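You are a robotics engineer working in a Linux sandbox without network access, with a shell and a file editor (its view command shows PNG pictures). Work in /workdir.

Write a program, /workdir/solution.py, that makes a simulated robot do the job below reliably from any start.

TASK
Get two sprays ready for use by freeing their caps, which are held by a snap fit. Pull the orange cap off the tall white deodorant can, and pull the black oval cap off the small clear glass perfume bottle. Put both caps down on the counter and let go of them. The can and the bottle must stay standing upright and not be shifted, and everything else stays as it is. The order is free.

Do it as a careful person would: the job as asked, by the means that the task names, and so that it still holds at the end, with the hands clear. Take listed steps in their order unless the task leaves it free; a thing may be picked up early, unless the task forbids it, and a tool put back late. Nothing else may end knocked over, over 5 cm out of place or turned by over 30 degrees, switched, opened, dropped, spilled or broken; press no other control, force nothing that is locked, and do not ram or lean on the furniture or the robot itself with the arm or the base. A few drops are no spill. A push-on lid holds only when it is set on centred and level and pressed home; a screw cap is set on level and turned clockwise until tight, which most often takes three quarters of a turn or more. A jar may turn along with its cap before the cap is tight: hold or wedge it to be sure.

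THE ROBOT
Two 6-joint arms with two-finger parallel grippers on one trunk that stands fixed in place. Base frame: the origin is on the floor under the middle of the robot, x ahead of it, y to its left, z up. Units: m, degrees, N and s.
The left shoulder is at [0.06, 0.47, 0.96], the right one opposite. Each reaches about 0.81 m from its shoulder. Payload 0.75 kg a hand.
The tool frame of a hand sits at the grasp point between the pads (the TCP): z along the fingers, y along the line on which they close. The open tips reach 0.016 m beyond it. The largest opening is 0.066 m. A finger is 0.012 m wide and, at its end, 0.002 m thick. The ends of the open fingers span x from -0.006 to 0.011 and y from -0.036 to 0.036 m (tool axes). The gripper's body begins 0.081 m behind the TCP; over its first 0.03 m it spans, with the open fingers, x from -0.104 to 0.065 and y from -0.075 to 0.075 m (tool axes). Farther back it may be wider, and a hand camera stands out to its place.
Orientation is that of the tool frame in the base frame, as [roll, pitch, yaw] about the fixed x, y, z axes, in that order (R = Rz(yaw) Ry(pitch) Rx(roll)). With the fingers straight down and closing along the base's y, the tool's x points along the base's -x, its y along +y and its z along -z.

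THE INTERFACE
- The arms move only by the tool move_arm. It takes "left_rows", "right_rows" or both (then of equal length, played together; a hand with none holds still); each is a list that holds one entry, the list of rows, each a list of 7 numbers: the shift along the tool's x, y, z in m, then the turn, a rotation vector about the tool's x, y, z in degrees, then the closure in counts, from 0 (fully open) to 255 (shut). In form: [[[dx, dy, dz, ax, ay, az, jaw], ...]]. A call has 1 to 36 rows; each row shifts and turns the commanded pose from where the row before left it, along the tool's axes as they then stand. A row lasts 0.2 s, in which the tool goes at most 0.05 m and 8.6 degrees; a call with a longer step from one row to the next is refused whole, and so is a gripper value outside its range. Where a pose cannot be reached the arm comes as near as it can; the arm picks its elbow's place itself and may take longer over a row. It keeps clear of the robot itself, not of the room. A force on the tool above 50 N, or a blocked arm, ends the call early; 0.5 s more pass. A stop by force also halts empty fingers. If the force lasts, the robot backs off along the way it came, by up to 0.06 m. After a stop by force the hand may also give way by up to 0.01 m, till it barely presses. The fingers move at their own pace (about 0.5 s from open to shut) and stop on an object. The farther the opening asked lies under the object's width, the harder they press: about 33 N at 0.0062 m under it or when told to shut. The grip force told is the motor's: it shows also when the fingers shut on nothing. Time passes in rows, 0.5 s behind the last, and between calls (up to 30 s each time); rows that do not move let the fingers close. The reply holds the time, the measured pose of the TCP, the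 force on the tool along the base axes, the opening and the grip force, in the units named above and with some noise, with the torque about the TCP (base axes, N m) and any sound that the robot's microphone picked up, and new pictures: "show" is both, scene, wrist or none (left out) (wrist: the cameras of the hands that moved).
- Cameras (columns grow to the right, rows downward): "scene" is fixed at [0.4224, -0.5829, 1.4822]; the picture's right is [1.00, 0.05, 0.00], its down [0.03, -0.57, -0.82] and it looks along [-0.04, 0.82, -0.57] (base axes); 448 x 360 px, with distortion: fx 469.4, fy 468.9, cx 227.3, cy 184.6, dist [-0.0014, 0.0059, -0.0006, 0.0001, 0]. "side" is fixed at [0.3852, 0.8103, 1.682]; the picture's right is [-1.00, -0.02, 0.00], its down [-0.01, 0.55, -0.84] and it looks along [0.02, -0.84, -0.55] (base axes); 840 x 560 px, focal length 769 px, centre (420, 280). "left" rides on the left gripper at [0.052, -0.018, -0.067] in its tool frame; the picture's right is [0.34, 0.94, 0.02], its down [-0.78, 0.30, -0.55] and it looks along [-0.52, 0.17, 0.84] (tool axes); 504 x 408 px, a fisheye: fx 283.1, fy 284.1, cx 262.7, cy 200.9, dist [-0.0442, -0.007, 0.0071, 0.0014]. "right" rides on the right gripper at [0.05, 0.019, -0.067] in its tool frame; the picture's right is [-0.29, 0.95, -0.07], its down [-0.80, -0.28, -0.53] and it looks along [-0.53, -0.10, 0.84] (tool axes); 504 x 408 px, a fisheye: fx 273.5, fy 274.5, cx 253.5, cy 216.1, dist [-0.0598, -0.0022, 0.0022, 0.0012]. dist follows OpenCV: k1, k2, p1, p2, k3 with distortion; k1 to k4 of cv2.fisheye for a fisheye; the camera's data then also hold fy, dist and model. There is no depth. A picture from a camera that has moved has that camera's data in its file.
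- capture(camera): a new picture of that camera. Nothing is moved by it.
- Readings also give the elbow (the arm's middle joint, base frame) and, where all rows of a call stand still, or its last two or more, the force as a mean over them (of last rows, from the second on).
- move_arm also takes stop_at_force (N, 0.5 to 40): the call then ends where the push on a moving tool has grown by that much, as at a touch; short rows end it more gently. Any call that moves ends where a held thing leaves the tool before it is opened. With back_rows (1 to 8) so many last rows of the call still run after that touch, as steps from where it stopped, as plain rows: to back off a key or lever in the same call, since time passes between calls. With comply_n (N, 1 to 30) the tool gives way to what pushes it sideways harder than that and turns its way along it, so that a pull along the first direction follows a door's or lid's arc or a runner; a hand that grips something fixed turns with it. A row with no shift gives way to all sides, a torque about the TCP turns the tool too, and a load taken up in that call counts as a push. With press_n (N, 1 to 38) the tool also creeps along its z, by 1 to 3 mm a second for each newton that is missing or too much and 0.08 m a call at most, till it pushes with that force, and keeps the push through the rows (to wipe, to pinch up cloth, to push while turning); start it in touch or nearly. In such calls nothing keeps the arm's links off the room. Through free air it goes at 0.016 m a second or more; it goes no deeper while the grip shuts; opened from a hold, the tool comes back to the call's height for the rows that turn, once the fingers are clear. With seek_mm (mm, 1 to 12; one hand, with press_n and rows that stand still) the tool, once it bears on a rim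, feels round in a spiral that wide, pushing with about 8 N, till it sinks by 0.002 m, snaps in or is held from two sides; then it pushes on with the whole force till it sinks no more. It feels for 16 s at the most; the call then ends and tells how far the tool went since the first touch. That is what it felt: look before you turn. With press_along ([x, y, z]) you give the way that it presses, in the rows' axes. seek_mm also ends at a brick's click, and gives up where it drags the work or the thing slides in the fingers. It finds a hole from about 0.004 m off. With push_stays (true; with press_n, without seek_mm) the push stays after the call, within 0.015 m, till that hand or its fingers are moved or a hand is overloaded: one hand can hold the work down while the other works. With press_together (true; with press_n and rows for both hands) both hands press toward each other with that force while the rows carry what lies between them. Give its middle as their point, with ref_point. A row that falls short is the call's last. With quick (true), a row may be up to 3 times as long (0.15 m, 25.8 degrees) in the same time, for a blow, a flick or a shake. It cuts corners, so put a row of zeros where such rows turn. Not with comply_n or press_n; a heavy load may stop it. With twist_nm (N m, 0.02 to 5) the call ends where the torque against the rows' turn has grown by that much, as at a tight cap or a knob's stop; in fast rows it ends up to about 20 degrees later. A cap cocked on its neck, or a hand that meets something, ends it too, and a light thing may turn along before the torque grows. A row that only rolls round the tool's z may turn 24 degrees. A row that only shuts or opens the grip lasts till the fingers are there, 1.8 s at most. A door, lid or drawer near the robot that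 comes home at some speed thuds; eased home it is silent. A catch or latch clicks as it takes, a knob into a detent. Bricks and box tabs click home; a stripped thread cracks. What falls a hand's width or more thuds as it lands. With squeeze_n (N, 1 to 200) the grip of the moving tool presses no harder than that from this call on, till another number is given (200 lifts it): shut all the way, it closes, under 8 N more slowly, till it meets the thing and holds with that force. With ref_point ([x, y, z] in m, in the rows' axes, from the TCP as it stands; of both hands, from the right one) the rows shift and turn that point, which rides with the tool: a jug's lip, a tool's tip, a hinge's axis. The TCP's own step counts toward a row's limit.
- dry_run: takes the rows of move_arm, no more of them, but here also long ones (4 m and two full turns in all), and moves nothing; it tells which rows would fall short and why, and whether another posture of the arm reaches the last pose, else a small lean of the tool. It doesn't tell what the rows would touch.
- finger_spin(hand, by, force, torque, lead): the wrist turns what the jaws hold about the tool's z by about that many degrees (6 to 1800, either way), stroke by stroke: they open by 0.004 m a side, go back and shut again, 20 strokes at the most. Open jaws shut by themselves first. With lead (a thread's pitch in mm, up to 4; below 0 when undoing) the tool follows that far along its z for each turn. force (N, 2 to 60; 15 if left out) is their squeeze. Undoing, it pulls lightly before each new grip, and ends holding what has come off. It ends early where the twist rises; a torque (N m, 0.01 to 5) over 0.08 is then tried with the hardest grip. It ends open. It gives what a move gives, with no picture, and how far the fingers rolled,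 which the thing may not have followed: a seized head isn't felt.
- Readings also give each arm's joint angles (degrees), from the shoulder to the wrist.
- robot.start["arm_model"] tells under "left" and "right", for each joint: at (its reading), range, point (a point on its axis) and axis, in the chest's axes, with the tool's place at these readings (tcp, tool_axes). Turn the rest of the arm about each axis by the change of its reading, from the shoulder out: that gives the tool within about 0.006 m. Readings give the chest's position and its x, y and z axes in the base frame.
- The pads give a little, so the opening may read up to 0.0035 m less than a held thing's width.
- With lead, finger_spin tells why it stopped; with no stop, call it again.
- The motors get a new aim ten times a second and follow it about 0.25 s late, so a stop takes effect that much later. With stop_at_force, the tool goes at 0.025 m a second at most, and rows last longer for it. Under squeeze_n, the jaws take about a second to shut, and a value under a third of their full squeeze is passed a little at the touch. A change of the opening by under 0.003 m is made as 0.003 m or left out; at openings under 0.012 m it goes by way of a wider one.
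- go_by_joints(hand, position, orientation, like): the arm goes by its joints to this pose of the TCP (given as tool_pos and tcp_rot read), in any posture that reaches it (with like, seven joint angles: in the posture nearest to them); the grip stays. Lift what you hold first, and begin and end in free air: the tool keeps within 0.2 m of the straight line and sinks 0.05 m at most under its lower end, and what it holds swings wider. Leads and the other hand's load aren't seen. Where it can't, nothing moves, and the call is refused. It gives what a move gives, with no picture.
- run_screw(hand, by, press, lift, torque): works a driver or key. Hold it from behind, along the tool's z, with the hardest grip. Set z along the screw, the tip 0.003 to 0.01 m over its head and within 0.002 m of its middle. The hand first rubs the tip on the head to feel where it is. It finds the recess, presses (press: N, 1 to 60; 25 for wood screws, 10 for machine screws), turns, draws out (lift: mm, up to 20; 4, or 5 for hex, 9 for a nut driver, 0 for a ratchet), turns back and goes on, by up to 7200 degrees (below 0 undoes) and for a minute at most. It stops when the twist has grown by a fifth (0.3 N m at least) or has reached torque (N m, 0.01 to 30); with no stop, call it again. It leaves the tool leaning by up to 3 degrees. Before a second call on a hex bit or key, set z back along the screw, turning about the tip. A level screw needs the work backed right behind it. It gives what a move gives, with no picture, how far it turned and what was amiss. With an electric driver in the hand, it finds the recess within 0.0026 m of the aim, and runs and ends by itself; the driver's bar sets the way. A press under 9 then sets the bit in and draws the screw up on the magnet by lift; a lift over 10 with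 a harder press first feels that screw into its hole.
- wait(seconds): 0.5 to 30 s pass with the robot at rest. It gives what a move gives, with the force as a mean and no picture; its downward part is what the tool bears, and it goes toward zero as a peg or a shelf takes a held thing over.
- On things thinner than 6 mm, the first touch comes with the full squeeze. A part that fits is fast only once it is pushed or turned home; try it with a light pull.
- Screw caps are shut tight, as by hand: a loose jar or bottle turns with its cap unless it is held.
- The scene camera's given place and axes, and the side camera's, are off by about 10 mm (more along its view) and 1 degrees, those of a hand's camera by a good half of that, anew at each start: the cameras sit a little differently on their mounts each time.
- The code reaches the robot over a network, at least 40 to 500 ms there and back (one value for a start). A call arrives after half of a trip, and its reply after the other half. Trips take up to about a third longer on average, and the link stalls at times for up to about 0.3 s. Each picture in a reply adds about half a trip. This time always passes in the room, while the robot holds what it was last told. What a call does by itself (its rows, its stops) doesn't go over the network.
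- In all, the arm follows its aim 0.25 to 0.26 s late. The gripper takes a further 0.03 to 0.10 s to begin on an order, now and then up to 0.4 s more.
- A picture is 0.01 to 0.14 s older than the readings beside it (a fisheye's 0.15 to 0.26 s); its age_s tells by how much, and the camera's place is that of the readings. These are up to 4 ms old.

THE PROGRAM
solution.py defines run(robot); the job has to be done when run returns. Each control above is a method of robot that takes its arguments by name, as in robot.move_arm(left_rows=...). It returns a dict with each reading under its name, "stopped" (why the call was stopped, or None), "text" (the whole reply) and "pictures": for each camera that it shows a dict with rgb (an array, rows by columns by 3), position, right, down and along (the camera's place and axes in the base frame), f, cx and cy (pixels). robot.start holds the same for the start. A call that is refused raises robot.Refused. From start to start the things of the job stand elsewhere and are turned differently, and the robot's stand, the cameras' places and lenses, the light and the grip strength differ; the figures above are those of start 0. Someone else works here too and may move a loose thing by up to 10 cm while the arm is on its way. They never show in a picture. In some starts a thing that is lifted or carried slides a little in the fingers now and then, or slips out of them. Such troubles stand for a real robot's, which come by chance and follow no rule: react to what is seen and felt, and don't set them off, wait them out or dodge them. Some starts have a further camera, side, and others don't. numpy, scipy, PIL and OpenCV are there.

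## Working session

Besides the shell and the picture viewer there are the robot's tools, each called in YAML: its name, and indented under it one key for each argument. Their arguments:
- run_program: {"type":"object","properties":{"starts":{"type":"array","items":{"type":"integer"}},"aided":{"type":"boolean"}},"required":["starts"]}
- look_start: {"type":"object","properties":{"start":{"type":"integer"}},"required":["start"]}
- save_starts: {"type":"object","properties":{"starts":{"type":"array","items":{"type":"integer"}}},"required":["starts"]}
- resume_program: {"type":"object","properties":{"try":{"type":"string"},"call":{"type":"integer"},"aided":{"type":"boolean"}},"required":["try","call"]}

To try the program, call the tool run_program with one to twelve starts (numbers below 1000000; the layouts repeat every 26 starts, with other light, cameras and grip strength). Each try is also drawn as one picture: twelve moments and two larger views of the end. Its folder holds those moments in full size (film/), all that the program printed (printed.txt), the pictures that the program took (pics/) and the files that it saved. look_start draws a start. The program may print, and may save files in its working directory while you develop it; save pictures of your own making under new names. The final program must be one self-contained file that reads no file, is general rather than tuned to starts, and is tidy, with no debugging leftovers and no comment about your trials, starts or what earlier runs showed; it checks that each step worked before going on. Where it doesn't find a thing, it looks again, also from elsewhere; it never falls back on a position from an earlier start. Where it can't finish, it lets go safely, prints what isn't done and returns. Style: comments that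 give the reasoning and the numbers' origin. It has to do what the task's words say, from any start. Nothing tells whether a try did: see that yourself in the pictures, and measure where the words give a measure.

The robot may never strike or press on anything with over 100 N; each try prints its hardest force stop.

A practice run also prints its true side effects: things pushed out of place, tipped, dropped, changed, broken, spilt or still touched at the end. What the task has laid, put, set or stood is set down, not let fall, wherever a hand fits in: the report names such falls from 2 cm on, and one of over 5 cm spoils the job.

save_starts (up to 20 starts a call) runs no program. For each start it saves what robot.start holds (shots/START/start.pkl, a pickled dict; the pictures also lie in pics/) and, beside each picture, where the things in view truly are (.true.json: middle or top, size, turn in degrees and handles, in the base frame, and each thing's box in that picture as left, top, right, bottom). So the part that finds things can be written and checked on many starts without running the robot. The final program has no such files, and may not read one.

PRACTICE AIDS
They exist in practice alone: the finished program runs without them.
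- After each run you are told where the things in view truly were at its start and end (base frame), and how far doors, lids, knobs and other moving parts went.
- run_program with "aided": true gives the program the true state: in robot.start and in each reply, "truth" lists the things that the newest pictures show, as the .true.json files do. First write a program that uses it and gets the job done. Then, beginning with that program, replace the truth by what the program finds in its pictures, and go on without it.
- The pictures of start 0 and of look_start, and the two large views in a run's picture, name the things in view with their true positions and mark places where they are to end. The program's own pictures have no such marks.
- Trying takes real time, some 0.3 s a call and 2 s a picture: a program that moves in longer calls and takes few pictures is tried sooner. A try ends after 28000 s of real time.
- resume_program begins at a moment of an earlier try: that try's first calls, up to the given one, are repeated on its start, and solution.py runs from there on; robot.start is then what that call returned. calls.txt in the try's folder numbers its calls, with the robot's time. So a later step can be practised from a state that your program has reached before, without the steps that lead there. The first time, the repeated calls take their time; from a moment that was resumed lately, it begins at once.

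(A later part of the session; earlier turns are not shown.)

```bash
cd /workdir; sed -n 960,1400p dev/main.py
```

```text
        """The pose to command so that the joints rest at q and push up with `push` newtons."""
        direction = self.direction[hand]
        lead = self.trim[hand][direction, range(6)] - lag(q, direction)
        strain = push * link_rates(q)[2][:, 2] / STIFFNESS
        strain[:3] /= max(1, abs(strain[1]) / MOST_STRAIN)  # beyond that, the wrist does the work
        _, _, tcp, axes = links(q + lead + strain)
        return tcp + SHOULDER[hand], axes

    def relax(self, hand):
        """From now on aim mid-way in the joints' friction, where they push least."""
        self.trim[hand][0] = self.trim[hand][self.direction[hand], range(6)]
        self.direction[hand][:] = 0

    def lean(self, pushes):
        """Let these hands stay where they are, each pushing up with so many newtons."""
        for hand in pushes:
            self.relax(hand)
        self.send({h: [self.command_for(h, self.joints(h), push)] for h, push in pushes.items()})

    def anchor(self, hand):
        """Rise a little to an absolute pose: rows count from the command, which can't be read."""
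        tcp, axes = self.command_for(hand, raised(self.joints(hand), 0.02))
        self.reply = self.robot.go_by_joints(
            hand=hand, position=tcp.tolist(), like=self.reply[f"{hand}_joint angles"],
            orientation=Rotation.from_matrix(axes).as_euler("xyz", degrees=True).tolist())
        self.command[hand] = tcp, axes
        self.trim[hand][:] = 0
        self.adrift.discard(hand)

    def send(self, poses, **options):
        """Play lists of command poses, of one or both hands, and come to rest; False if stopped."""
        rows = {h: [] for h in poses}
        for targets in zip(*poses.values()):
            steps = {h: (self.command[h][1].T @ (tcp - self.command[h][0]),
                         rotvec(self.command[h][1].T @ axes))
                     for h, (tcp, axes) in zip(poses, targets)}
            # A row may go 0.05 m and 8.6 degrees.
            parts = 1 + int((norm(np.array([*steps.values()])) / [0.045, 8 * DEG]).max())
            for h, (shift, spin) in steps.items():
                rows[h] += [np.r_[rotmat(-spin * k / parts) @ shift / parts, spin / DEG / parts]
                            for k in range(parts)]
            self.command.update(zip(poses, targets))
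        rows = {h: [r.tolist() + [self.jaw[h]] for r in rows[h] + [np.zeros(6)] * 2] for h in rows}
        for first in range(0, max(map(len, rows.values())), 36):
            self.reply = self.robot.move_arm(
                **{f"{h}_rows": [rows[h][first:first + 36]] for h in rows}, **options)
            self.heard.append(self.reply.get("heard") or "")
            if self.reply["stopped"]:
                if "now the measured" in self.reply["stopped"]:
                    self.command, self.adrift = {h: self.pose(h) for h in SIDE}, set(SIDE)
                return False
        return True

    def follow(self, hand, waypoints, pace=0.03):
        """Go through joint waypoints by about `pace` metres a row.

        Friction alone can trip the force limit of a stretched arm, so after a stop the
        arm goes on more slowly, but only as long as it gets anywhere.
        """
        start = self.joints(hand)
        way = subdivide([start, *waypoints], pace)
        poses = []
        for here, there in zip(way, way[1:]):
            moving = abs(there - here) > 0.08 * DEG
            self.direction[hand][moving] = np.sign(there - here)[moving]
            poses.append(self.command_for(hand, there))
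        if self.send({hand: poses}):
            return
        here, why = self.joints(hand), self.reply["stopped"]
        if "force" not in why or distance(start, here) < 0.003 or pace < 0.004:
            raise Setback(f"the {hand} arm was {why}")
        done = norm(way[:-1] - here).argmin()
        self.follow(hand, way[done + 1:], pace / 1.5)

    def settle(self, hand, goal, within):
        """Correct until the TCP is within these level (along, across) and upright distances."""
        for tries_left in range(5, -1, -1):
            q = self.joints(hand)
            (_, _, tcp, axes), (_, _, goal_tcp, goal_axes) = links(q), links(goal)
            miss, closing = goal_tcp - tcp, goal_axes[:, 1]
            excess = abs(np.array([np.cross(closing, UP), closing, UP]) @ miss) / within
            if excess.max() < 1 or not tries_left:
                return excess.max()
            # Position counts far more than turn here; the damping spares a stretched elbow.
            _, _, shift_rate, turn_rate = link_rates(q)
            rate = np.c_[shift_rate, 0.04 * turn_rate]
            change = rate @ np.linalg.solve(rate.T @ rate + 0.03**2 * np.eye(6),
                                            np.r_[miss, 0.04 * rotvec(goal_axes @ axes.T)])
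            direction = self.direction[hand]
            self.trim[hand][direction, range(6)] += (0.8 * change).clip(-0.7 * DEG, 0.7 * DEG)
            moving = abs(change) * norm(shift_rate) > 0.0007
            direction[moving] = np.sign(change[moving])
            self.send({hand: [self.command_for(hand, goal)]})

    def set_opening(self, hand, opening, **options):
        jaw = round(SHUT * float(np.clip(1 - opening / FULL_OPENING, 0, 1)))
        if options or jaw != self.jaw[hand]:
            self.jaw[hand] = jaw
            self.send({hand: [self.command[hand]] * 2}, **options)


# ---------------------------------------------------------------- the job

# Where a hand looks over the counter from: x, y toward its own side, heading toward the
# middle and pitch in degrees. At LOOKOUT_Z the fingertips clear the can by 10 cm.
LOOKOUTS = ((0.33, 0.27, 35, 62), (0.33, 0.11, 10, 60), (0.43, 0.22, 55, 66),
            (0.30, 0.20, -15, 65), (0.42, 0.36, 75, 60), (0.28, 0.33, 20, 75))
LOOKOUT_Z = 1.21
# Forces in N at the motors. Push fits take up to 20 N, and the gears' friction as much again.
FIRST_PULL, PULL_RISE, PULL_STEPS = 9, 3, 14
PUSHES = (10, 22)  # the holder's: enough to steady the spray; more, and it slides down the can
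TRIES = 5  # for each spray


class Job:
    def __init__(self, robot):
        self.robot = robot
        self.arms = Arms(robot)
        self.world = World()
        self.engaged = {}  # hand: the grip whose spray is between its fingers
        self.carried = {}  # hand: the spray whose loose cap it holds, and the ways to set that down
        self.finished = {}  # spray: whether its loose cap was then seen on the counter
        self.heard = {spray: [] for spray in SPRAYS}  # during all the work on each
        self.pulls = dict.fromkeys(SPRAYS, 0)

    # -- looking

    def arm_balls(self, hand):
        return self.world.balls(hand, self.arms.joints(hand), self.arms.opening(hand))

    def view(self, camera):
        """A new picture with the robot masked out; that of a hand also calibrates its arm."""
        view = View(self.robot.capture(camera=camera)["pictures"][camera])
        if camera in SIDE:
            world, opening = self.world, self.arms.opening(camera)
            view.hand, view.joints = camera, self.arms.joints(camera)
            if opening > FULL_OPENING - 0.0005 and world.mount[camera][2] < 0.9:
                mounts = world.mount[camera], fit_mount(view, *self.arms.pose(camera))
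                world.mount[camera] = max(mounts, key=lambda mount: mount[2])
            world.see_room(view)
            tcp, axes = world.tool(camera, view.joints)
            finger = np.vstack([*FINGER_EDGES, [-0.03, 0.042, -0.07], [0.025, 0.07, -0.05]])
            finger[:, 1] -= (FULL_OPENING - opening) / 2
            for side in (1, -1):
                view.hide(tcp + finger * [1, side, 1] @ axes.T)
        for hand in SIDE.keys() - {camera}:
            view.hide_balls(*self.arm_balls(hand))
        return view

    def survey(self):
        """Find the capped sprays and a cap that has just come off, from more sides if need be."""
        world = self.world
        sightings = {spray: [] for spray in SPRAYS if spray not in world.bare}
        loose = world.bare - self.finished.keys()
        views, agreed, lying = [], {}, {}
        for number, lookout in enumerate(LOOKOUTS):
            for hand in SIDE:
                self.go_to_lookout(hand, lookout)
            cameras = self.robot.start["pictures"] if number % 2 and sightings else SIDE
            for view in map(self.view, cameras):
                views.append(view)
                for spray, found in sightings.items():
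                    # The box spans all of the counter that the arms can work on.
                    middle = np.array([0.5, 0, world.counter + spray.cap_middle])
                    found += [s for s in find_caps(view, spray, middle, [0.25, 0.5, 0.04], 3)
                              if s.match > 0.6]
            agreed = {spray: self.agreeing(found) for spray, found in sightings.items()}
            lying = {spray: world.find_loose_cap(spray, views) for spray in loose}
            if (number or not sightings) and all(agreed.values()) and all(lying.values()):
                break
        self.finished.update(lying)
        for spray, group in agreed.items():
            if group:
                world.relocate(spray, group)
        if world.located and sightings:
            world.map_counter(views)

    @staticmethod
    def agreeing(sightings):
        """The hand cameras' part of the strongest group of sightings at one place."""
        groups = [[t for t in sightings if norm(t.middle - s.middle) < 0.04] for s in sightings]
        groups = [g for g in groups if len({id(s.view) for s in g}) > 1]
        best = max(groups, key=lambda g: sum(s.match - 0.55 for s in g), default=[])
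        close = sorted((s for s in best if s.view.hand), key=lambda s: -s.match)
        return close if close and close[0].match > 0.72 else []

    def sight(self, spray, views):
        """Find the cap again; False if it doesn't show. Raises if it shows only elsewhere."""
        world = self.world
        expected = world.foot(spray) + spray.cap_middle * UP
        # First within the arms' error, then as far as someone may have moved the spray.
        for span, count, enough in ((0.025, 1, 0.6), (0.14, 3, 0.8)):
            found = [s for view in views
                     for s in find_caps(view, spray, expected, [span, span, 0.025], count)[:1]]
            if sum(s.match > enough and world.see_cap(spray, s) for s in found):
                return True
        if any(s.match > 0.8 for s in found):
            world.relocate(spray, [max(found, key=lambda s: s.match)])
            raise Setback(f"the {spray.name} is no longer where it was")
        return False

    def loose_sprays(self):
        """The capped sprays that no hand holds: someone may move them at any time."""
        busy = self.world.bare | {grip.spray for grip in self.engaged.values()}
        return [spray for spray in SPRAYS if spray in self.world.located - busy]

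    # -- going places

    def travel(self, hand, goal, wary=False):
        """Go to these joints; if `wary`, look again before coming within 10 cm of a loose spray."""
        world, arms = self.world, self.arms
        if not in_range(goal, 4 * DEG):
            raise Setback(f"the {hand} arm does not reach")
        start, other_arm = arms.joints(hand), self.arm_balls(OTHER[hand])
        route = plan_route(world, hand, start, goal, other_arm, arms.opening(hand))
        way = subdivide([start, *route], 0.025)[1:]
        near = [world.to_spray(*world.balls(hand, way), spray, 0.1).min(1) < 0.01
                for spray in self.loose_sprays() * wary]
        for number, leg in enumerate(np.split(way, sorted({n.argmax() for n in near if n.any()}))):
            if number:
                views = [self.view(h) for h in SIDE if h not in self.engaged]
                for spray in self.loose_sprays():
                    self.sight(spray, views)
            if len(leg):
                arms.follow(hand, leg)

    def go_to_lookout(self, hand, lookout=LOOKOUTS[0]):
        x, y, heading, pitch = lookout
        goal = solve_joints(np.array([x, y * SIDE[hand], LOOKOUT_Z]) - SHOULDER[hand],
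                            pointing(-heading * SIDE[hand] * DEG, pitch * DEG))
        if distance(self.arms.joints(hand), goal) > 0.04:
            self.travel(hand, goal)
        if hand in self.arms.adrift:
            self.attempt(self.arms.anchor, hand)
        self.arms.set_opening(hand, FULL_OPENING)

    def slide(self, grip, start, end):
        """Move slowly along a grip's way in, between two shares of the standoff."""
        way = [grip.joints(self.world, out) for out in np.linspace(start, end, 5)[1:]]
        if not in_range(np.array(way), 4 * DEG).all():
            raise Setback(f"the {grip.hand} arm does not reach")
        self.arms.follow(grip.hand, way, pace=0.012)
        return way[-1]

    def line_up(self, grip, partner):
        """Bring the hand before the spray, sight the cap from two distances and refine the grip."""
        self.arms.set_opening(grip.hand, grip.opening(looking=True))
        self.travel(grip.hand, grip.joints(self.world, 1), wary=True)
        if not self.sight(grip.spray, [self.view(grip.hand)]):
            raise Setback(f"the {grip.hand} hand does not see the cap of the {grip.spray.name}")
        grip = refine(self.world, grip, partner)
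        self.slide(grip, 1, NEAR)
        self.sight(grip.spray, [self.view(grip.hand)])
        return refine(self.world, grip, partner)

    def take(self, grip, start):
        """Go in, shut the fingers, and check by their opening what they hold."""
        arms, hand = self.arms, grip.hand
        arms.set_opening(hand, grip.opening())
        self.engaged[hand] = grip
        goal = self.slide(grip, start, 0)
        # Off to one side, the fingers would drag the spray; too high, they get the cap's taper.
        if arms.settle(hand, goal, (0.003, 0.001, 0.0015 if grip.pulling else 0.003)) > 3:
            raise Setback(f"the {hand} hand does not get to its place at the {grip.spray.name}")
        if grip.pulling:
            arms.lean({OTHER[hand]: -PUSHES[0]})
        arms.set_opening(hand, 0, squeeze_n=7)  # under 8 N the fingers close slowly
        arms.set_opening(hand, 0, squeeze_n=200)
        # The pads give by up to 3.5 mm, and a thin cap by about as much.
        if not -0.007 < arms.opening(hand) - grip.width < 0.002:
            raise Setback(f"the {hand} hand has no good hold of the {grip.spray.name}: "
                          f"it shut to {arms.opening(hand)} m")

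    def withdraw(self, hand):
        grip = self.engaged.pop(hand)
        self.arms.lean({hand: 0})
        self.arms.set_opening(hand, grip.opening())
        self.slide(grip, 0, 1)

    # -- the steps

    def popped(self, spray):
        """Whether the cap has popped, be it only from the squeeze, and not snapped home again."""
        sounds = " ".join(self.heard[spray])
        return sounds.rfind("pop") > sounds.rfind("snap")

    def pull(self, grip):
        """Pull harder and harder until the cap pops; gives how far the pads slid up it."""
        arms, puller, holder = self.arms, grip.hand, OTHER[grip.hand]
        # Canted pads bite better on the round cap's taper; the oval one has straight faces.
        # After every second vain pull, they are canted the other way.
        lever = 0 if grip.spray.oval else SIDE[puller] * (-1) ** (self.pulls[grip.spray] // 2)
        self.pulls[grip.spray] += 1
        gripped = {h: arms.joints(h) for h in SIDE}
        widths = {h: arms.opening(h) for h in SIDE}
        height = arms.pose(puller)[0][2]
        arms.relax(puller)
        slid, force = 0.0, FIRST_PULL
        for step in range(PULL_STEPS):
            push = np.clip(0.6 * force + 3, *PUSHES)  # the holder's friction does the rest
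            tcp, axes = arms.command_for(puller, raised(gripped[puller], slid), force)
            cant = lever * np.clip(2 * (step - 2), 0, 12) * DEG * np.cross(axes[:, 1], UP)
            arms.send({holder: [arms.command_for(holder, gripped[holder], -push)],
                       puller: [(tcp, rotmat(cant) @ axes)]})
            if self.popped(grip.spray):
                break
            # Pads that slide mostly catch again. Stop before they can reach the cap's dome,
            # some 16 mm above the lowest grip: from there they would fly off.
            slip = arms.pose(puller)[0][2] - height - slid
            slid += slip
            if (grip.height + slid + slip > max(grip.spray.pull_heights) + 0.016
                    or any(arms.opening(h) < widths[h] - 0.0035 for h in SIDE)):
                break
            force += PULL_RISE * (slip < 0.002)
        arms.lean({holder: -PUSHES[0], puller: 0})
        if not self.popped(grip.spray):
            raise Setback(f"the cap of the {grip.spray.name} has not popped; "
                          f"the fingers slid by {slid:.3f} m")
        return slid

    def put_down(self, hand):
        """Set the carried cap on a bare patch of counter near by, and let go."""
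        world, arms = self.world, self.arms
        spray, ways = self.carried[hand]
        q, width = arms.joints(hand), arms.opening(hand)
        if width < 0.008:  # half of the slimmer cap
            del self.carried[hand]
            raise Setback(f"the cap of the {spray.name} has slipped out of the fingers")
        plan = plan_put_down(world, hand, q, self.arm_balls(OTHER[hand]), width, ways)
        if not plan:
            # The next try starts with the hand's camera clear above the can.
            below = world.counter + CAN.bare_top + 0.04 - world.tool(hand, q)[0][2]
            self.travel(hand, raised(q, max(0, below)))
            raise Setback(f"the {hand} hand has no level way to a bare patch of counter")
        spot, axes, above = plan
        # The last stretch is upright, so that every joint has taken up its friction the right way.
        arms.follow(hand, [above] + [world.joints(hand, spot + h * UP, axes) for h in (0.05, 0.02)],
                    pace=0.02)
        # The force reading is too rough for a touch: the counter is where the hand stops sinking.
        ground = arms.pose(hand)[0][2] - 0.02
        for rest in np.arange(0.012, -0.035, -0.003):
            arms.send({hand: [arms.command_for(hand, world.joints(hand, spot + rest * UP, axes))]})
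            if arms.pose(hand)[0][2] - ground - rest > 0.003 + max(rest, 0) / 2:
                break
        arms.set_opening(hand, width + 0.005)  # by a hair first, so that the cap settles
        arms.set_opening(hand, width + 0.025)
        del self.carried[hand]
        world.laid[spray] = spot
        arms.follow(hand, [world.joints(hand, spot + 0.03 * (UP - axes[:, 2]), axes)], pace=0.012)

    def uncap(self, spray):
        """Hold the spray with one hand, and pull and lift its cap off with the other."""
        world = self.world
        if spray not in world.located:
            raise Setback(f"the {spray.name} is not to be seen")
        self.arms.heard = self.heard[spray]
        hold, pull = plan_grips(world, spray)
        if self.pulls[spray] % 2 and not spray.oval:  # a thin cap may bind when squeezed low down
            pull = replace(pull, height=pull.height + 0.008)
        # The puller takes its bearings first: later the dark holder stands behind the cap.
        self.go_to_lookout(hold.hand)
        pull = self.line_up(pull, hold)
        self.slide(pull, NEAR, 1)
        self.go_to_lookout(pull.hand)
        hold = self.line_up(refine(world, hold, pull), pull)
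        self.take(hold, NEAR)
        world.x[world.PLACE[spray]] += 0, 0, hold.twist
        pull.heading -= hold.twist
        hold.heading -= hold.twist
        pull = refine(world, pull, hold)
        self.arms.set_opening(pull.hand, pull.opening())
        self.travel(pull.hand, pull.joints(world, 1), wary=True)
        pull = refine(world, pull, hold)
        self.take(pull, 1)
        slid = self.pull(pull)
        del self.engaged[pull.hand]
        self.carried[pull.hand] = spray, list(landings(replace(pull, height=pull.height + slid)))
        world.bare.add(spray)
        q = self.arms.joints(pull.hand)
        risen = (links(q)[2] - links(pull.joints(world))[2])[2]
        self.arms.follow(pull.hand, [raised(q, max(0, LIFT - risen))], pace=0.008)

    def retire(self, hand):
        """Put down what the hand carries or let go of its spray, and lift it clear."""
        if hand in self.carried:
            self.put_down(hand)
        if hand in self.engaged:
            self.withdraw(hand)
        self.go_to_lookout(hand)

    def clear_hands(self):
        """Retire both hands, the holder last; one that is hemmed in tries again after the other."""
        hands = sorted(SIDE, key=lambda h: h in self.engaged and not self.engaged[h].pulling)
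        for _ in range(2):
            hands = [h for h in hands if not any(self.attempt(self.retire, h) for _ in range(3))]
        return not hands

    def attempt(self, step, *args):
        """Run a step and tell whether it worked. A fit with nothing to go by raises ValueError."""
        try:
            step(*args)
        except (Setback, self.robot.Refused, ValueError) as trouble:
            print(f"Setback: {trouble}.")
            return False
        return True

    def run(self):
        for hand in SIDE:
            view = View(self.robot.start["pictures"][hand])
            self.world.mount[hand] = fit_mount(view, *self.arms.pose(hand))
        self.attempt(self.survey)
        for spray in SPRAYS * TRIES:
            if spray in self.world.bare:
                continue
            self.attempt(self.uncap, spray)
            if not self.clear_hands():
                print("Not done: the hands are not clear.")
                break
            self.attempt(self.survey)
        for spray in SPRAYS:
            if spray not in self.world.bare:
                print(f"Not done: the cap is still on the {spray.name}.")
            elif not self.finished.get(spray):
                print(f"Not done: the cap of the {spray.name} is off, but not seen on the counter.")


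def run(robot):
    Job(robot).run()
```

```bash
cd /workdir; grep -v "stops so far: [0-9]*$" runs/048_start2109/dbg.txt | grep -v "cap deod\|cap perf" | cut -c1-200 | tail -75; echo; grep "stopped" runs/048_start2113/dbg.txt | cut -c1-250; grep "plan \|PULLED\|took" runs/048_start2113/dbg.txt | cut -c1-220
```

```text
#102 slid right [-1.   0.5 -0.7]
#103 settle right 0.27 [ 0.5  0.3 -0.2] [0.1 0.1 0.1] q [  46.6   69.2   25.7  122.9   10.7 -118.2] [-2.6, -12.4, 12.9]
#105 took right head 54 pitch 0 h 0.12 short 0.01 so 0 w 46.0 0.0445 31.7 []
#106 opening left 0.051 0.051
#107 opening left 0.051 0.051
#108 slid left [1.7 1.5 2.6]
#111 settle left 0.66 [-0.  -0.8  0.3] [-0.   0.2  0. ] q [-32.1  26.4  63.9  -0.3  47.    2.5] [3.2, -2.9, 4.8]
#114 took left head -34 pitch 44 h 0.192 short 0.009 so 0 w 37.0 0.0365 32.1 []
   !! 125 stops so far: 1 | stopped in row 3 (left hand): the arm was blocked; the commanded pose is now the measured one
PULLED deod left r 0.64 pitch 44 ff 39  grip 27.0 open 0.0365 0.0307 holder drift [  8.3 -10.2   0.4]
    pull 115 l [-0.1  0.  -0.2] F[-11.   7. -16.] 0.0365 r [-0.3  0.2  0. ] F[-1. -3. 10.] 0.0445
    pull 116 l [-0.2  0.  -0.3] F[ -3.   1. -14.] 0.0365 r [-0.3  0.2  0. ] F[-1. -3. 11.] 0.0445
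    pull 117 l [ 0.1 -0.4  0.1] F[ -2.   1. -18.] 0.0365 r [ 0.1 -0.2  0.3] F[ 1. -1.  8.] 0.0445
    pull 118 l [ 0.4 -0.9  0.9] F[ 11.  -7. -12.] 0.0363 r [ 0.5 -0.9  0.1] F[ 1. -1. 11.] 0.0445
    pull 119 l [ 0.1 -2.6  1.7] F[  3.  -4. -19.] 0.0363 r [ 0.7 -2.2  0.3] F[2. 8. 5.] 0.0445
    pull 120 l [ 0.8 -3.3  3.2] F[  8.  -5. -18.] 0.0359 r [ 1.7 -3.2  0.1] F[ 2.  2. 12.] 0.0445
    pull 121 l [ 1.3 -5.   6.9] F[  3.  -2. -23.] 0.0349 r [ 3.2 -5.3  0.5] F[ 3. 12.  8.] 0.0445
    pull 122 l [ 1.5 -5.7  7.9] F[ 12. -10. -19.] 0.0344 r [ 4.2 -6.2  0.5] F[ 3. 10.  9.] 0.0445
    pull 123 l [ 1.7 -5.9  8.9] F[ 15. -13. -19.] 0.0344 r [ 4.6 -6.6  0.5] F[ 3. 10.  9.] 0.0445
    pull 124 l [ 1.9 -6.8 10.3] F[ 16. -14. -19.] 0.0336 r [ 5.1 -7.6  0.3] F[ 4. 10.  8.] 0.0445
    pull 125 l [ 3.1 -8.1 14. ] F[0. 0. 2.] 0.0313 r [  8.6 -10.1   0.4] F[ 4. 15. -8.] 0.0447
    pull 126 l [ 2.3 -8.2 14. ] F[ 20. -15.   3.] 0.0307 r [  8.3 -10.2   0.4] F[ 3.  7. -4.] 0.0447
#128 opening left 0.051 0.0514
#134 opening right 0.06 0.0596
#146 survey [('perfume bottle', array([ 534.2, -129.4,  863. ]), 94), ('deodorant can', array([602.8, 125.8, 863. ]), 0)] mount [0.98, 0.97] off [ 0.3 -0.1 -0.4 -1.7 -2.6  0.1 -0.1  0.2 -0.4 -0.1 -1.9
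plan deodorant can hold right head 40 pitch 0 h 0.12 short 0.01 so 0 w 46.0 | pull left head -34 pitch 44 h 0.192 short 0.009 so 0 w 37.0 gaps 45 57 49 3s
#161 opening right 0.06 0.0596
#162 slid right [ 0.2 -1.  -0.1]
#162 settle right 0.93 [ 0.2 -1.  -0.1] [-0.  -0.2  0.1] q [  50.5   68.2   27.7 -119.3   13.3  124.6] [-12.1, -6.0, 11.5]
#164 took right head 40 pitch 0 h 0.12 short 0.01 so 0 w 46.0 0.0443 32.0 []
#165 opening left 0.051 0.051
#166 opening left 0.051 0.051
#167 slid left [ 0.6  0.5 -0.3]
#167 settle left 0.72 [ 0.6  0.5 -0.3] [ 0.2 -0.   0.1] q [-32.3  28.4  59.3  -0.   49.6   2.5] [-18.3, 12.3, -6.8]
#170 took left head -34 pitch 44 h 0.2 short 0.009 so 0 w 37.0 0.0355 31.8 []
PULLED deod left r 0.64 pitch 44 ff 30  grip 27.7 open 0.0355 0.034 holder drift [ 2.  -3.   0.9]
    pull 171 l [ 0.1 -0.1 -0.4] F[ 2. -3. -7.] 0.0355 r [0.1 0.  0.1] F[6. 4. 2.] 0.0443
    pull 172 l [ 0.1 -0.2 -0.3] F[ -3.   1. -10.] 0.0355 r [0.1 0.  0.2] F[7. 4. 1.] 0.0443
    pull 173 l [ 0.6 -0.7  1.4] F[  2.  -1. -11.] 0.0349 r [ 0.4 -0.3  0. ] F[2. 0. 9.] 0.0443
    pull 174 l [ 0.5 -1.8  2.3] F[  0.  -0. -16.] 0.0344 r [ 0.5 -0.6  0.3] F[8. 4. 4.] 0.0443
    pull 175 l [ 0.2 -3.   2.7] F[  3.  -3. -18.] 0.0344 r [ 0.8 -1.6  0.6] F[9. 4. 5.] 0.0443
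    pull 176 l [-0.5 -4.4  3.3] F[ -4.   2. -24.] 0.0347 r [ 0.8 -2.4  0.3] F[-3. -2. 16.] 0.0443
    pull 177 l [-0.1 -6.   5.2] F[  8.  -6. -19.] 0.0342 r [ 1.3 -2.7  0.5] F[-2. -2. 15.] 0.0443
    pull 178 l [ 0.3 -7.   7.5] F[ 18. -15. -16.] 0.034 r [ 1.1 -3.   1. ] F[12.  6. 11.] 0.0443
    pull 179 l [ 1.  -6.4  8.1] F[15. -9.  6.] 0.034 r [ 2.  -3.   0.9] F[10.  5.  1.] 0.0443
#181 opening left 0.051 0.051
#186 opening right 0.06 0.0605
#197 survey [('perfume bottle', array([ 534.3, -129.4,  863.1]), 94), ('deodorant can', array([607.5, 124.8, 863.1]), 0)] mount [0.98, 0.97] off [ 0.3 -0.1 -0.4 -1.7 -2.7  0.1 -0.2  0.2 -0.5 -0.2 -1.9
plan deodorant can hold right head 42 pitch 0 h 0.14 short 0.01 so 0 w 46.0 | pull left head -34 pitch 44 h 0.192 short 0.009 so 0 w 37.0 gaps 45 57 34 3s
#211 sight FAILED deodorant can ['right']
#212 opening right 0.06 0.0601
#213 slid right [ 0.2 -0.4  0.1]
#213 settle right 0.45 [ 0.2 -0.4  0.1] [ 0.2 -0.1 -0.3] q [ 49.8  68.8  22.8 -99.3  10.4 104.5] [-6.4, -3.7, 13.6]
#215 took right head 42 pitch 0 h 0.14 short 0.01 so 0 w 46.0 0.0443 31.9 []
#216 opening left 0.051 0.051
#217 opening left 0.051 0.051
#218 slid left [ 0.4  1.1 -0.7]
#219 settle left 0.45 [ 1.3 -0.5  0. ] [-0.2 -0.2  0.1] q [-32.2  29.3  59.3  -0.2  48.3   2.5] [-18.3, 12.5, -6.5]
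#222 took left head -34 pitch 44 h 0.192 short 0.009 so 0 w 37.0 0.0359 30.9 []
PULLED deod left r 0.65 pitch 44 ff 27 pop grip 29.3 open 0.0359 0.0355 holder drift [ 0.3 -1.9 -0.4]
    pull 223 l [ 0.  -0.1 -0.2] F[-7.  3. -6.] 0.0359 r [ 0.1 -0.1  0.1] F[ 3. -0.  1.] 0.0443
    pull 224 l [ 0.5 -0.5  2.6] F[ -9.   4. -13.] 0.0357 r [ 0.7 -0.6  2.7] F[-2. -3. 14.] 0.0443
    pull 225 l [ 0.5 -0.5  2.6] F[ -2.   0. -13.] 0.0357 r [ 0.7 -0.6  2.7] F[-2. -2. 14.] 0.0443
    pull 226 l [ 0.9 -0.8  3. ] F[ -1.  -1. -15.] 0.0357 r [ 0.8 -0.8  2.8] F[ 0. -0.  8.] 0.0443
    pull 227 l [ 1.5 -0.1  3.5] F[ -7.   3. -20.] 0.0357 r [ 0.7 -0.5  3.1] F[4. 2. 2.] 0.0443
    pull 228 l [ 2.5 -0.1  4.8] F[ 21. -13. -10.] 0.0355 r [ 1.  -1.9  4.1] F[4. 1. 5.] 0.0443
    pull 229 l [-0.1 -0.4 49.3] F[-4.  1. -8.] 0.0355 r [ 0.3 -1.8 -0.1] F[5. 1. 5.] 0.0443
    pull 230 l [ 0.6 -0.6 50.6] F[ 7. -5.  2.] 0.0355 r [ 0.3 -1.9 -0.4] F[-1. -1.  9.] 0.0443
#238 opening left 0.0405 0.0405
#239 opening left 0.0605 0.0607
#240 put [530.  225.  888.8] [1104.2 1104.   900.8  893.5  890.1  888.4  885.9  884.   882.3  880.8] []
#244 opening right 0.06 0.0605
loose deodorant can 2 True [535.7 223.9 872.3]
#249 survey [('perfume bottle', array([ 534.1, -129.5,  863.3]), 94), ('deodorant can', array([606.6, 125.3, 863.3]), 0)] mount [0.98, 0.97] off [ 0.3 -0.1 -0.4 -1.7 -2.7  0.1 -0.1  0.2 -0.5 -0.1 -1.9
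max force read (42, 51) cpu 39

   !! 52 stops so far: 1, the hardest at 50 N | stopped in row 3 (left hand): the force on the tool passed its limit at 50 N (the readings are from after the stop); the commanded pose is now the measured one
   !! 53 stops so far: 2, the hardest at 50 N | stopped in row 5 (left hand): the arm was blocked; the commanded pose is now the measured one
   !! 54 stops so far: 3, the hardest at 50 N | stopped in row 3 (left hand): the force on the tool passed its limit at 50 N (the readings are from after the stop); the commanded pose is now the measured one
   !! 55 stops so far: 4, the hardest at 50 N | stopped in row 3 (left hand): the force on the tool passed its limit at 50 N (the readings are from after the stop); the commanded pose is now the measured one
   !! 56 heard: pop | stops so far: 5, the hardest at 50 N | stopped in row 5 (left hand): the force on the tool passed its limit at 50 N (the readings are from after the stop); the commanded pose is now the measured one
plan perfume bottle hold right head 0 pitch 38 h 0.027 short 0.004 so 0 w 23.0 | pull left head 176 pitch 24 h 0.085 short 0.004 so 0 w 17.6 gaps 38 33 11 9s
#36 took right head 0 pitch 38 h 0.027 short 0.004 so 0 w 23.0 0.0217 30.8 []
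#45 took left head 175 pitch 24 h 0.085 short 0.004 so 0 w 17.6 0.0168 28.9 []
PULLED perf left r 0.73 pitch 24 ff 39 pop grip 27.5 open 0.0168 0.0163 holder drift [-0.2 -3.7 -0.8]
plan deodorant can hold right head -9 pitch 18 h 0.07 short 0.006 so 0 w 46.0 | pull left head -59 pitch 64 h 0.192 short 0.009 so 0 w 37.0 gaps 44 42 25 6s
#112 took right head -11 pitch 18 h 0.07 short 0.006 so 0 w 46.0 0.0445 31.5 []
#118 took left head -59 pitch 64 h 0.192 short 0.009 so 0 w 37.0 0.0377 32.6 []
PULLED deod left r 0.53 pitch 64 ff 21 pop grip 32.4 open 0.0377 0.0377 holder drift [-0.5  0.5 -0.2]
```

```bash
cd /workdir; cat dev/res.sh; cat dev/wrap.py | head -150; ls dev
```

```text
# usage: res.sh statefile experiment.py  -> solution.py with _BLOB
cd /workdir/dev; python3 -c "
import base64,zlib,sys
print('_BLOB=%r'%base64.b64encode(zlib.compress(open('$1','rb').read())).decode())" > blob.py; cat main.py wrap.py blob.py $2 > ../solution.py


# ---- development wrapper
import pickle, time, traceback
np.set_printoptions(precision=1, suppress=True, linewidth=200)
class _Rec:
    def __init__(s, robot):
        s._r = robot; s.start = robot.start; s.Refused = robot.Refused; s.log = [("start", {}, robot.start)]; s.T = {}
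    def __getattr__(s, name):
        def f(**kw):
            r = getattr(s._r, name)(**kw); s.log.append((name, kw, r))
            for t in r.get("truth", []): s.T[t["name"]] = t
            extra = [l for l in r["text"].split("\n") if not l.startswith(("left", "right", "chest", "clock", "picture"))]
            if extra and name != "capture": _say("   !!", len(s.log) - 1, " | ".join(extra)[:400])
            return r
        return f
_out = open("dbg.txt", "w")
def _say(*a): print(*a, file=_out, flush=True)
def _tr(job, spray):
    n = ("small perfume bottle", "black perfume cap") if spray.oval else ("deodorant can", "deodorant cap")
    return [(t["centre"], t.get("yaw"), t.get("tilt")) for t in (job.robot.T.get(k) for k in n) if t]
def _hook(cls, name, after):
    f = getattr(cls, name)
    def g(self, *a, **k):
        t = time.process_time()
        try: r = f(self, *a, **k)
        except Setback as e:
            _say("  setback in", name, e); raise
        after(self, r, time.process_time() - t, *a); return r
    setattr(cls, name, g)
def _g(g): return f"{g.hand} head {(g.heading/DEG+180)%360-180:.0f} pitch {g.pitch/DEG:.0f} h {g.height} short {g.short} so {STANDOFFS.index(g.standoff)} w {g.width*1e3:.1f}"
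def _n(o): return f"#{len(o.robot.log)-1}"
_pg = plan_grips
def plan_grips(w, sp):
    t = time.process_time(); a, b = _pg(w, sp); A, B = (w.balls(g.hand, g.joints(w), g.width) for g in (a, b))
    _say("plan", sp.name, "hold", _g(a), "| pull", _g(b), f"gaps {w.gap(*A,sp)*1e3:.0f} {w.gap(*B,sp)*1e3:.0f} {ball_gap(A,B)*1e3:.0f} {time.process_time()-t:.0f}s"); return a, b
_hook(Job, "survey", lambda s, r, t, *a: _say(_n(s), "survey", [(x.name, s.world.foot(x) * 1e3, round(s.world.yaw(x) / DEG)) for x in s.world.located], "mount", [round(float(m[2]), 2) for m in s.world.mount.values()], "off", s.world.x[:12] / DEG, s.world.x[12:18] * 1e3, f"{t:.1f}s"))
_hook(World, "see_cap", lambda s, r, t, sp, g: _say("    cap", sp.name[:4], g.view.hand, f"match {g.match:.2f}", "seen", g.middle * 1e3, f"{g.yaw/DEG%180:.0f}", "ok" if r else "REJECTED", "->", s.foot(sp) * 1e3, f"{s.yaw(sp)/DEG%180:.0f}"))
_hook(Job, "sight", lambda s, r, t, sp, v: r or _say(_n(s), "sight FAILED", sp.name, [x.hand for x in v]))
_hook(Arms, "settle", lambda s, r, t, h, g, w: _say(_n(s), "settle", h, f"{r:.2f}", (links(s.joints(h))[2] - links(g)[2]) * 1e3, rotvec(links(s.joints(h))[3] @ links(g)[3].T) / DEG, "q", s.joints(h) / DEG, s.reply[h + "_force"]))
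_hook(Job, "slide", lambda s, r, t, g, a, b, *c: b or _say(_n(s), "slid", g.hand, (links(s.arms.joints(g.hand))[2] - links(r)[2]) * 1e3))
_hook(Job, "take", lambda s, r, t, g, *a: _say(_n(s), "took", _g(g), s.arms.opening(g.hand), s.arms.reply[g.hand + "_grip_force"], _tr(s, g.spray)))
def _put(s, r, t, h):
    sp = list(s.world.laid)[-1]
    _say(_n(s), "put", s.world.laid[sp] * 1e3, np.array([x[2].get(h + "_tool_pos", [0] * 3)[2] for x in s.robot.log[-11:-1]]) * 1e3, _tr(s, sp))
_hook(Job, "put_down", _put)
_hook(Arms, "set_opening", lambda s, r, t, h, o: 0 < o < 0.066 and _say(_n(s), "opening", h, round(o, 4), s.opening(h)))
_hook(World, "find_loose_cap", lambda s, r, t, sp, v: _say("loose", sp.name, len(v), r, s.laid.get(sp, np.zeros(3)) * 1e3))
_pull = Job.pull
def _p(s, *a):
    n = len(s.robot.log); p0 = {h: s.arms.pose(h)[0] for h in SIDE}
    try: return _pull(s, *a)
    finally:
        a = OTHER[a[0].hand], a[0].hand
        L = [r for _, _, r in s.robot.log[n:]]; r = L[max(len(L) - 2, 0)]
        _say("PULLED", s.engaged[a[1]].spray.name[:4], a[1], f"r {norm(links(s.arms.joints(a[1]))[2]):.2f} pitch {s.engaged[a[1]].pitch/DEG:.0f} ff", 9 + 3 * (len(L) - 2), "".join(s.arms.heard), "grip", r[a[1] + "_grip_force"], "open", L[0][a[1] + "_opening"], L[-1][a[1] + "_opening"], "holder drift", (s.arms.pose(a[0])[0] - p0[a[0]]) * 1e3)
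        for k, (_, _, r) in enumerate(s.robot.log[n:]):
            if "left_force" in r: _say("    pull", n + k, *[f"{h[0]} {(np.array(r[h+'_tool_pos'])-p0[h])*1e3} F{np.array(r[h+'_force']).round()} {r[h+'_opening']}" for h in SIDE])
Job.pull = _p
_run = run
def run(robot):
    rec = _Rec(robot)
    try: _run(rec)
    except Exception:
        _say(traceback.format_exc()); print(traceback.format_exc()[-600:])
    finally:
        F = [(round(float(norm(np.array(r[h + "_force"])))), k) for k, (_, _, r) in enumerate(rec.log) for h in SIDE if h + "_force" in r]
        _say("max force read", max(F), "cpu", round(time.process_time()))
        pickle.dump(rec.log, open("log.pkl", "wb"))
def _save(s):
    w, a = s.world, s.arms
    pickle.dump(dict(x=w.x, P=w.covariance, mount=w.mount, free=w.free.astype("f2"), cl=w.to_clutter.astype("f2"), bare=[k.oval for k in w.bare], jaw=a.jaw, command=a.command, direction=a.direction, trim=a.trim,
        engaged={h: (g.hand, g.spray.oval, g.pulling, tuple(g.standoff), g.heading, g.pitch, g.height, g.short) for h, g in s.engaged.items()}), open(f"state{len(s.robot.log)-1}.pkl", "wb"))
_hook(Job, "take", lambda s, *a: _save(s))
_hook(Job, "survey", lambda s, *a: s.world.free is not None and _save(s))
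def _load(s, blob):
    import base64, zlib
    d = pickle.loads(zlib.decompress(base64.b64decode(blob))); w, a = s.world, s.arms; sp = lambda o: BOTTLE if o else CAN
    w.x, w.covariance, w.mount, w.free, w.to_clutter = d["x"], d["P"], d["mount"], d["free"].astype("f4"), d["cl"].astype("f4")
    w.located = set(SPRAYS); w.bare = set(map(sp, d["bare"])); a.jaw, a.command, a.direction, a.trim = d["jaw"], d["command"], d["direction"], d["trim"]
    s.engaged = {h: Grip(g[0], sp(g[1]), g[2], Standoff(*g[3]), *g[4:]) for h, g in d["engaged"].items()}
blob.py
build.sh
cam.py
caps.py
crops.py
dbgplan.py
e.py
ed.py
exp_common.py
fiterr.py
fitfinger.py
fitlag.py
fitoval.py
fitshape.py
front.py
kin.py
main.py
main_v1.py
main_v2.py
main_v3.py
main_v4.py
main_v5.py
model.pkl
mont.py
orange.pkl
p1.txt
p2.txt
ptab.py
pulls.sh
puts.py
q1.txt
q2.txt
replay.py
res.sh
rndplan.py
seehand.py
show.sh
st.py
t1.py
t13.py
t2.py
t3.py
t4.py
testplan.py
testput.py
v.py
wrap.py
x_can.py
x_cap.py
x_fric.py
x_hand.py
x_move.py
x_pert.py
x_prof.py
x_rep.py
x_w.py
yawtab.py
yt.pkl
```

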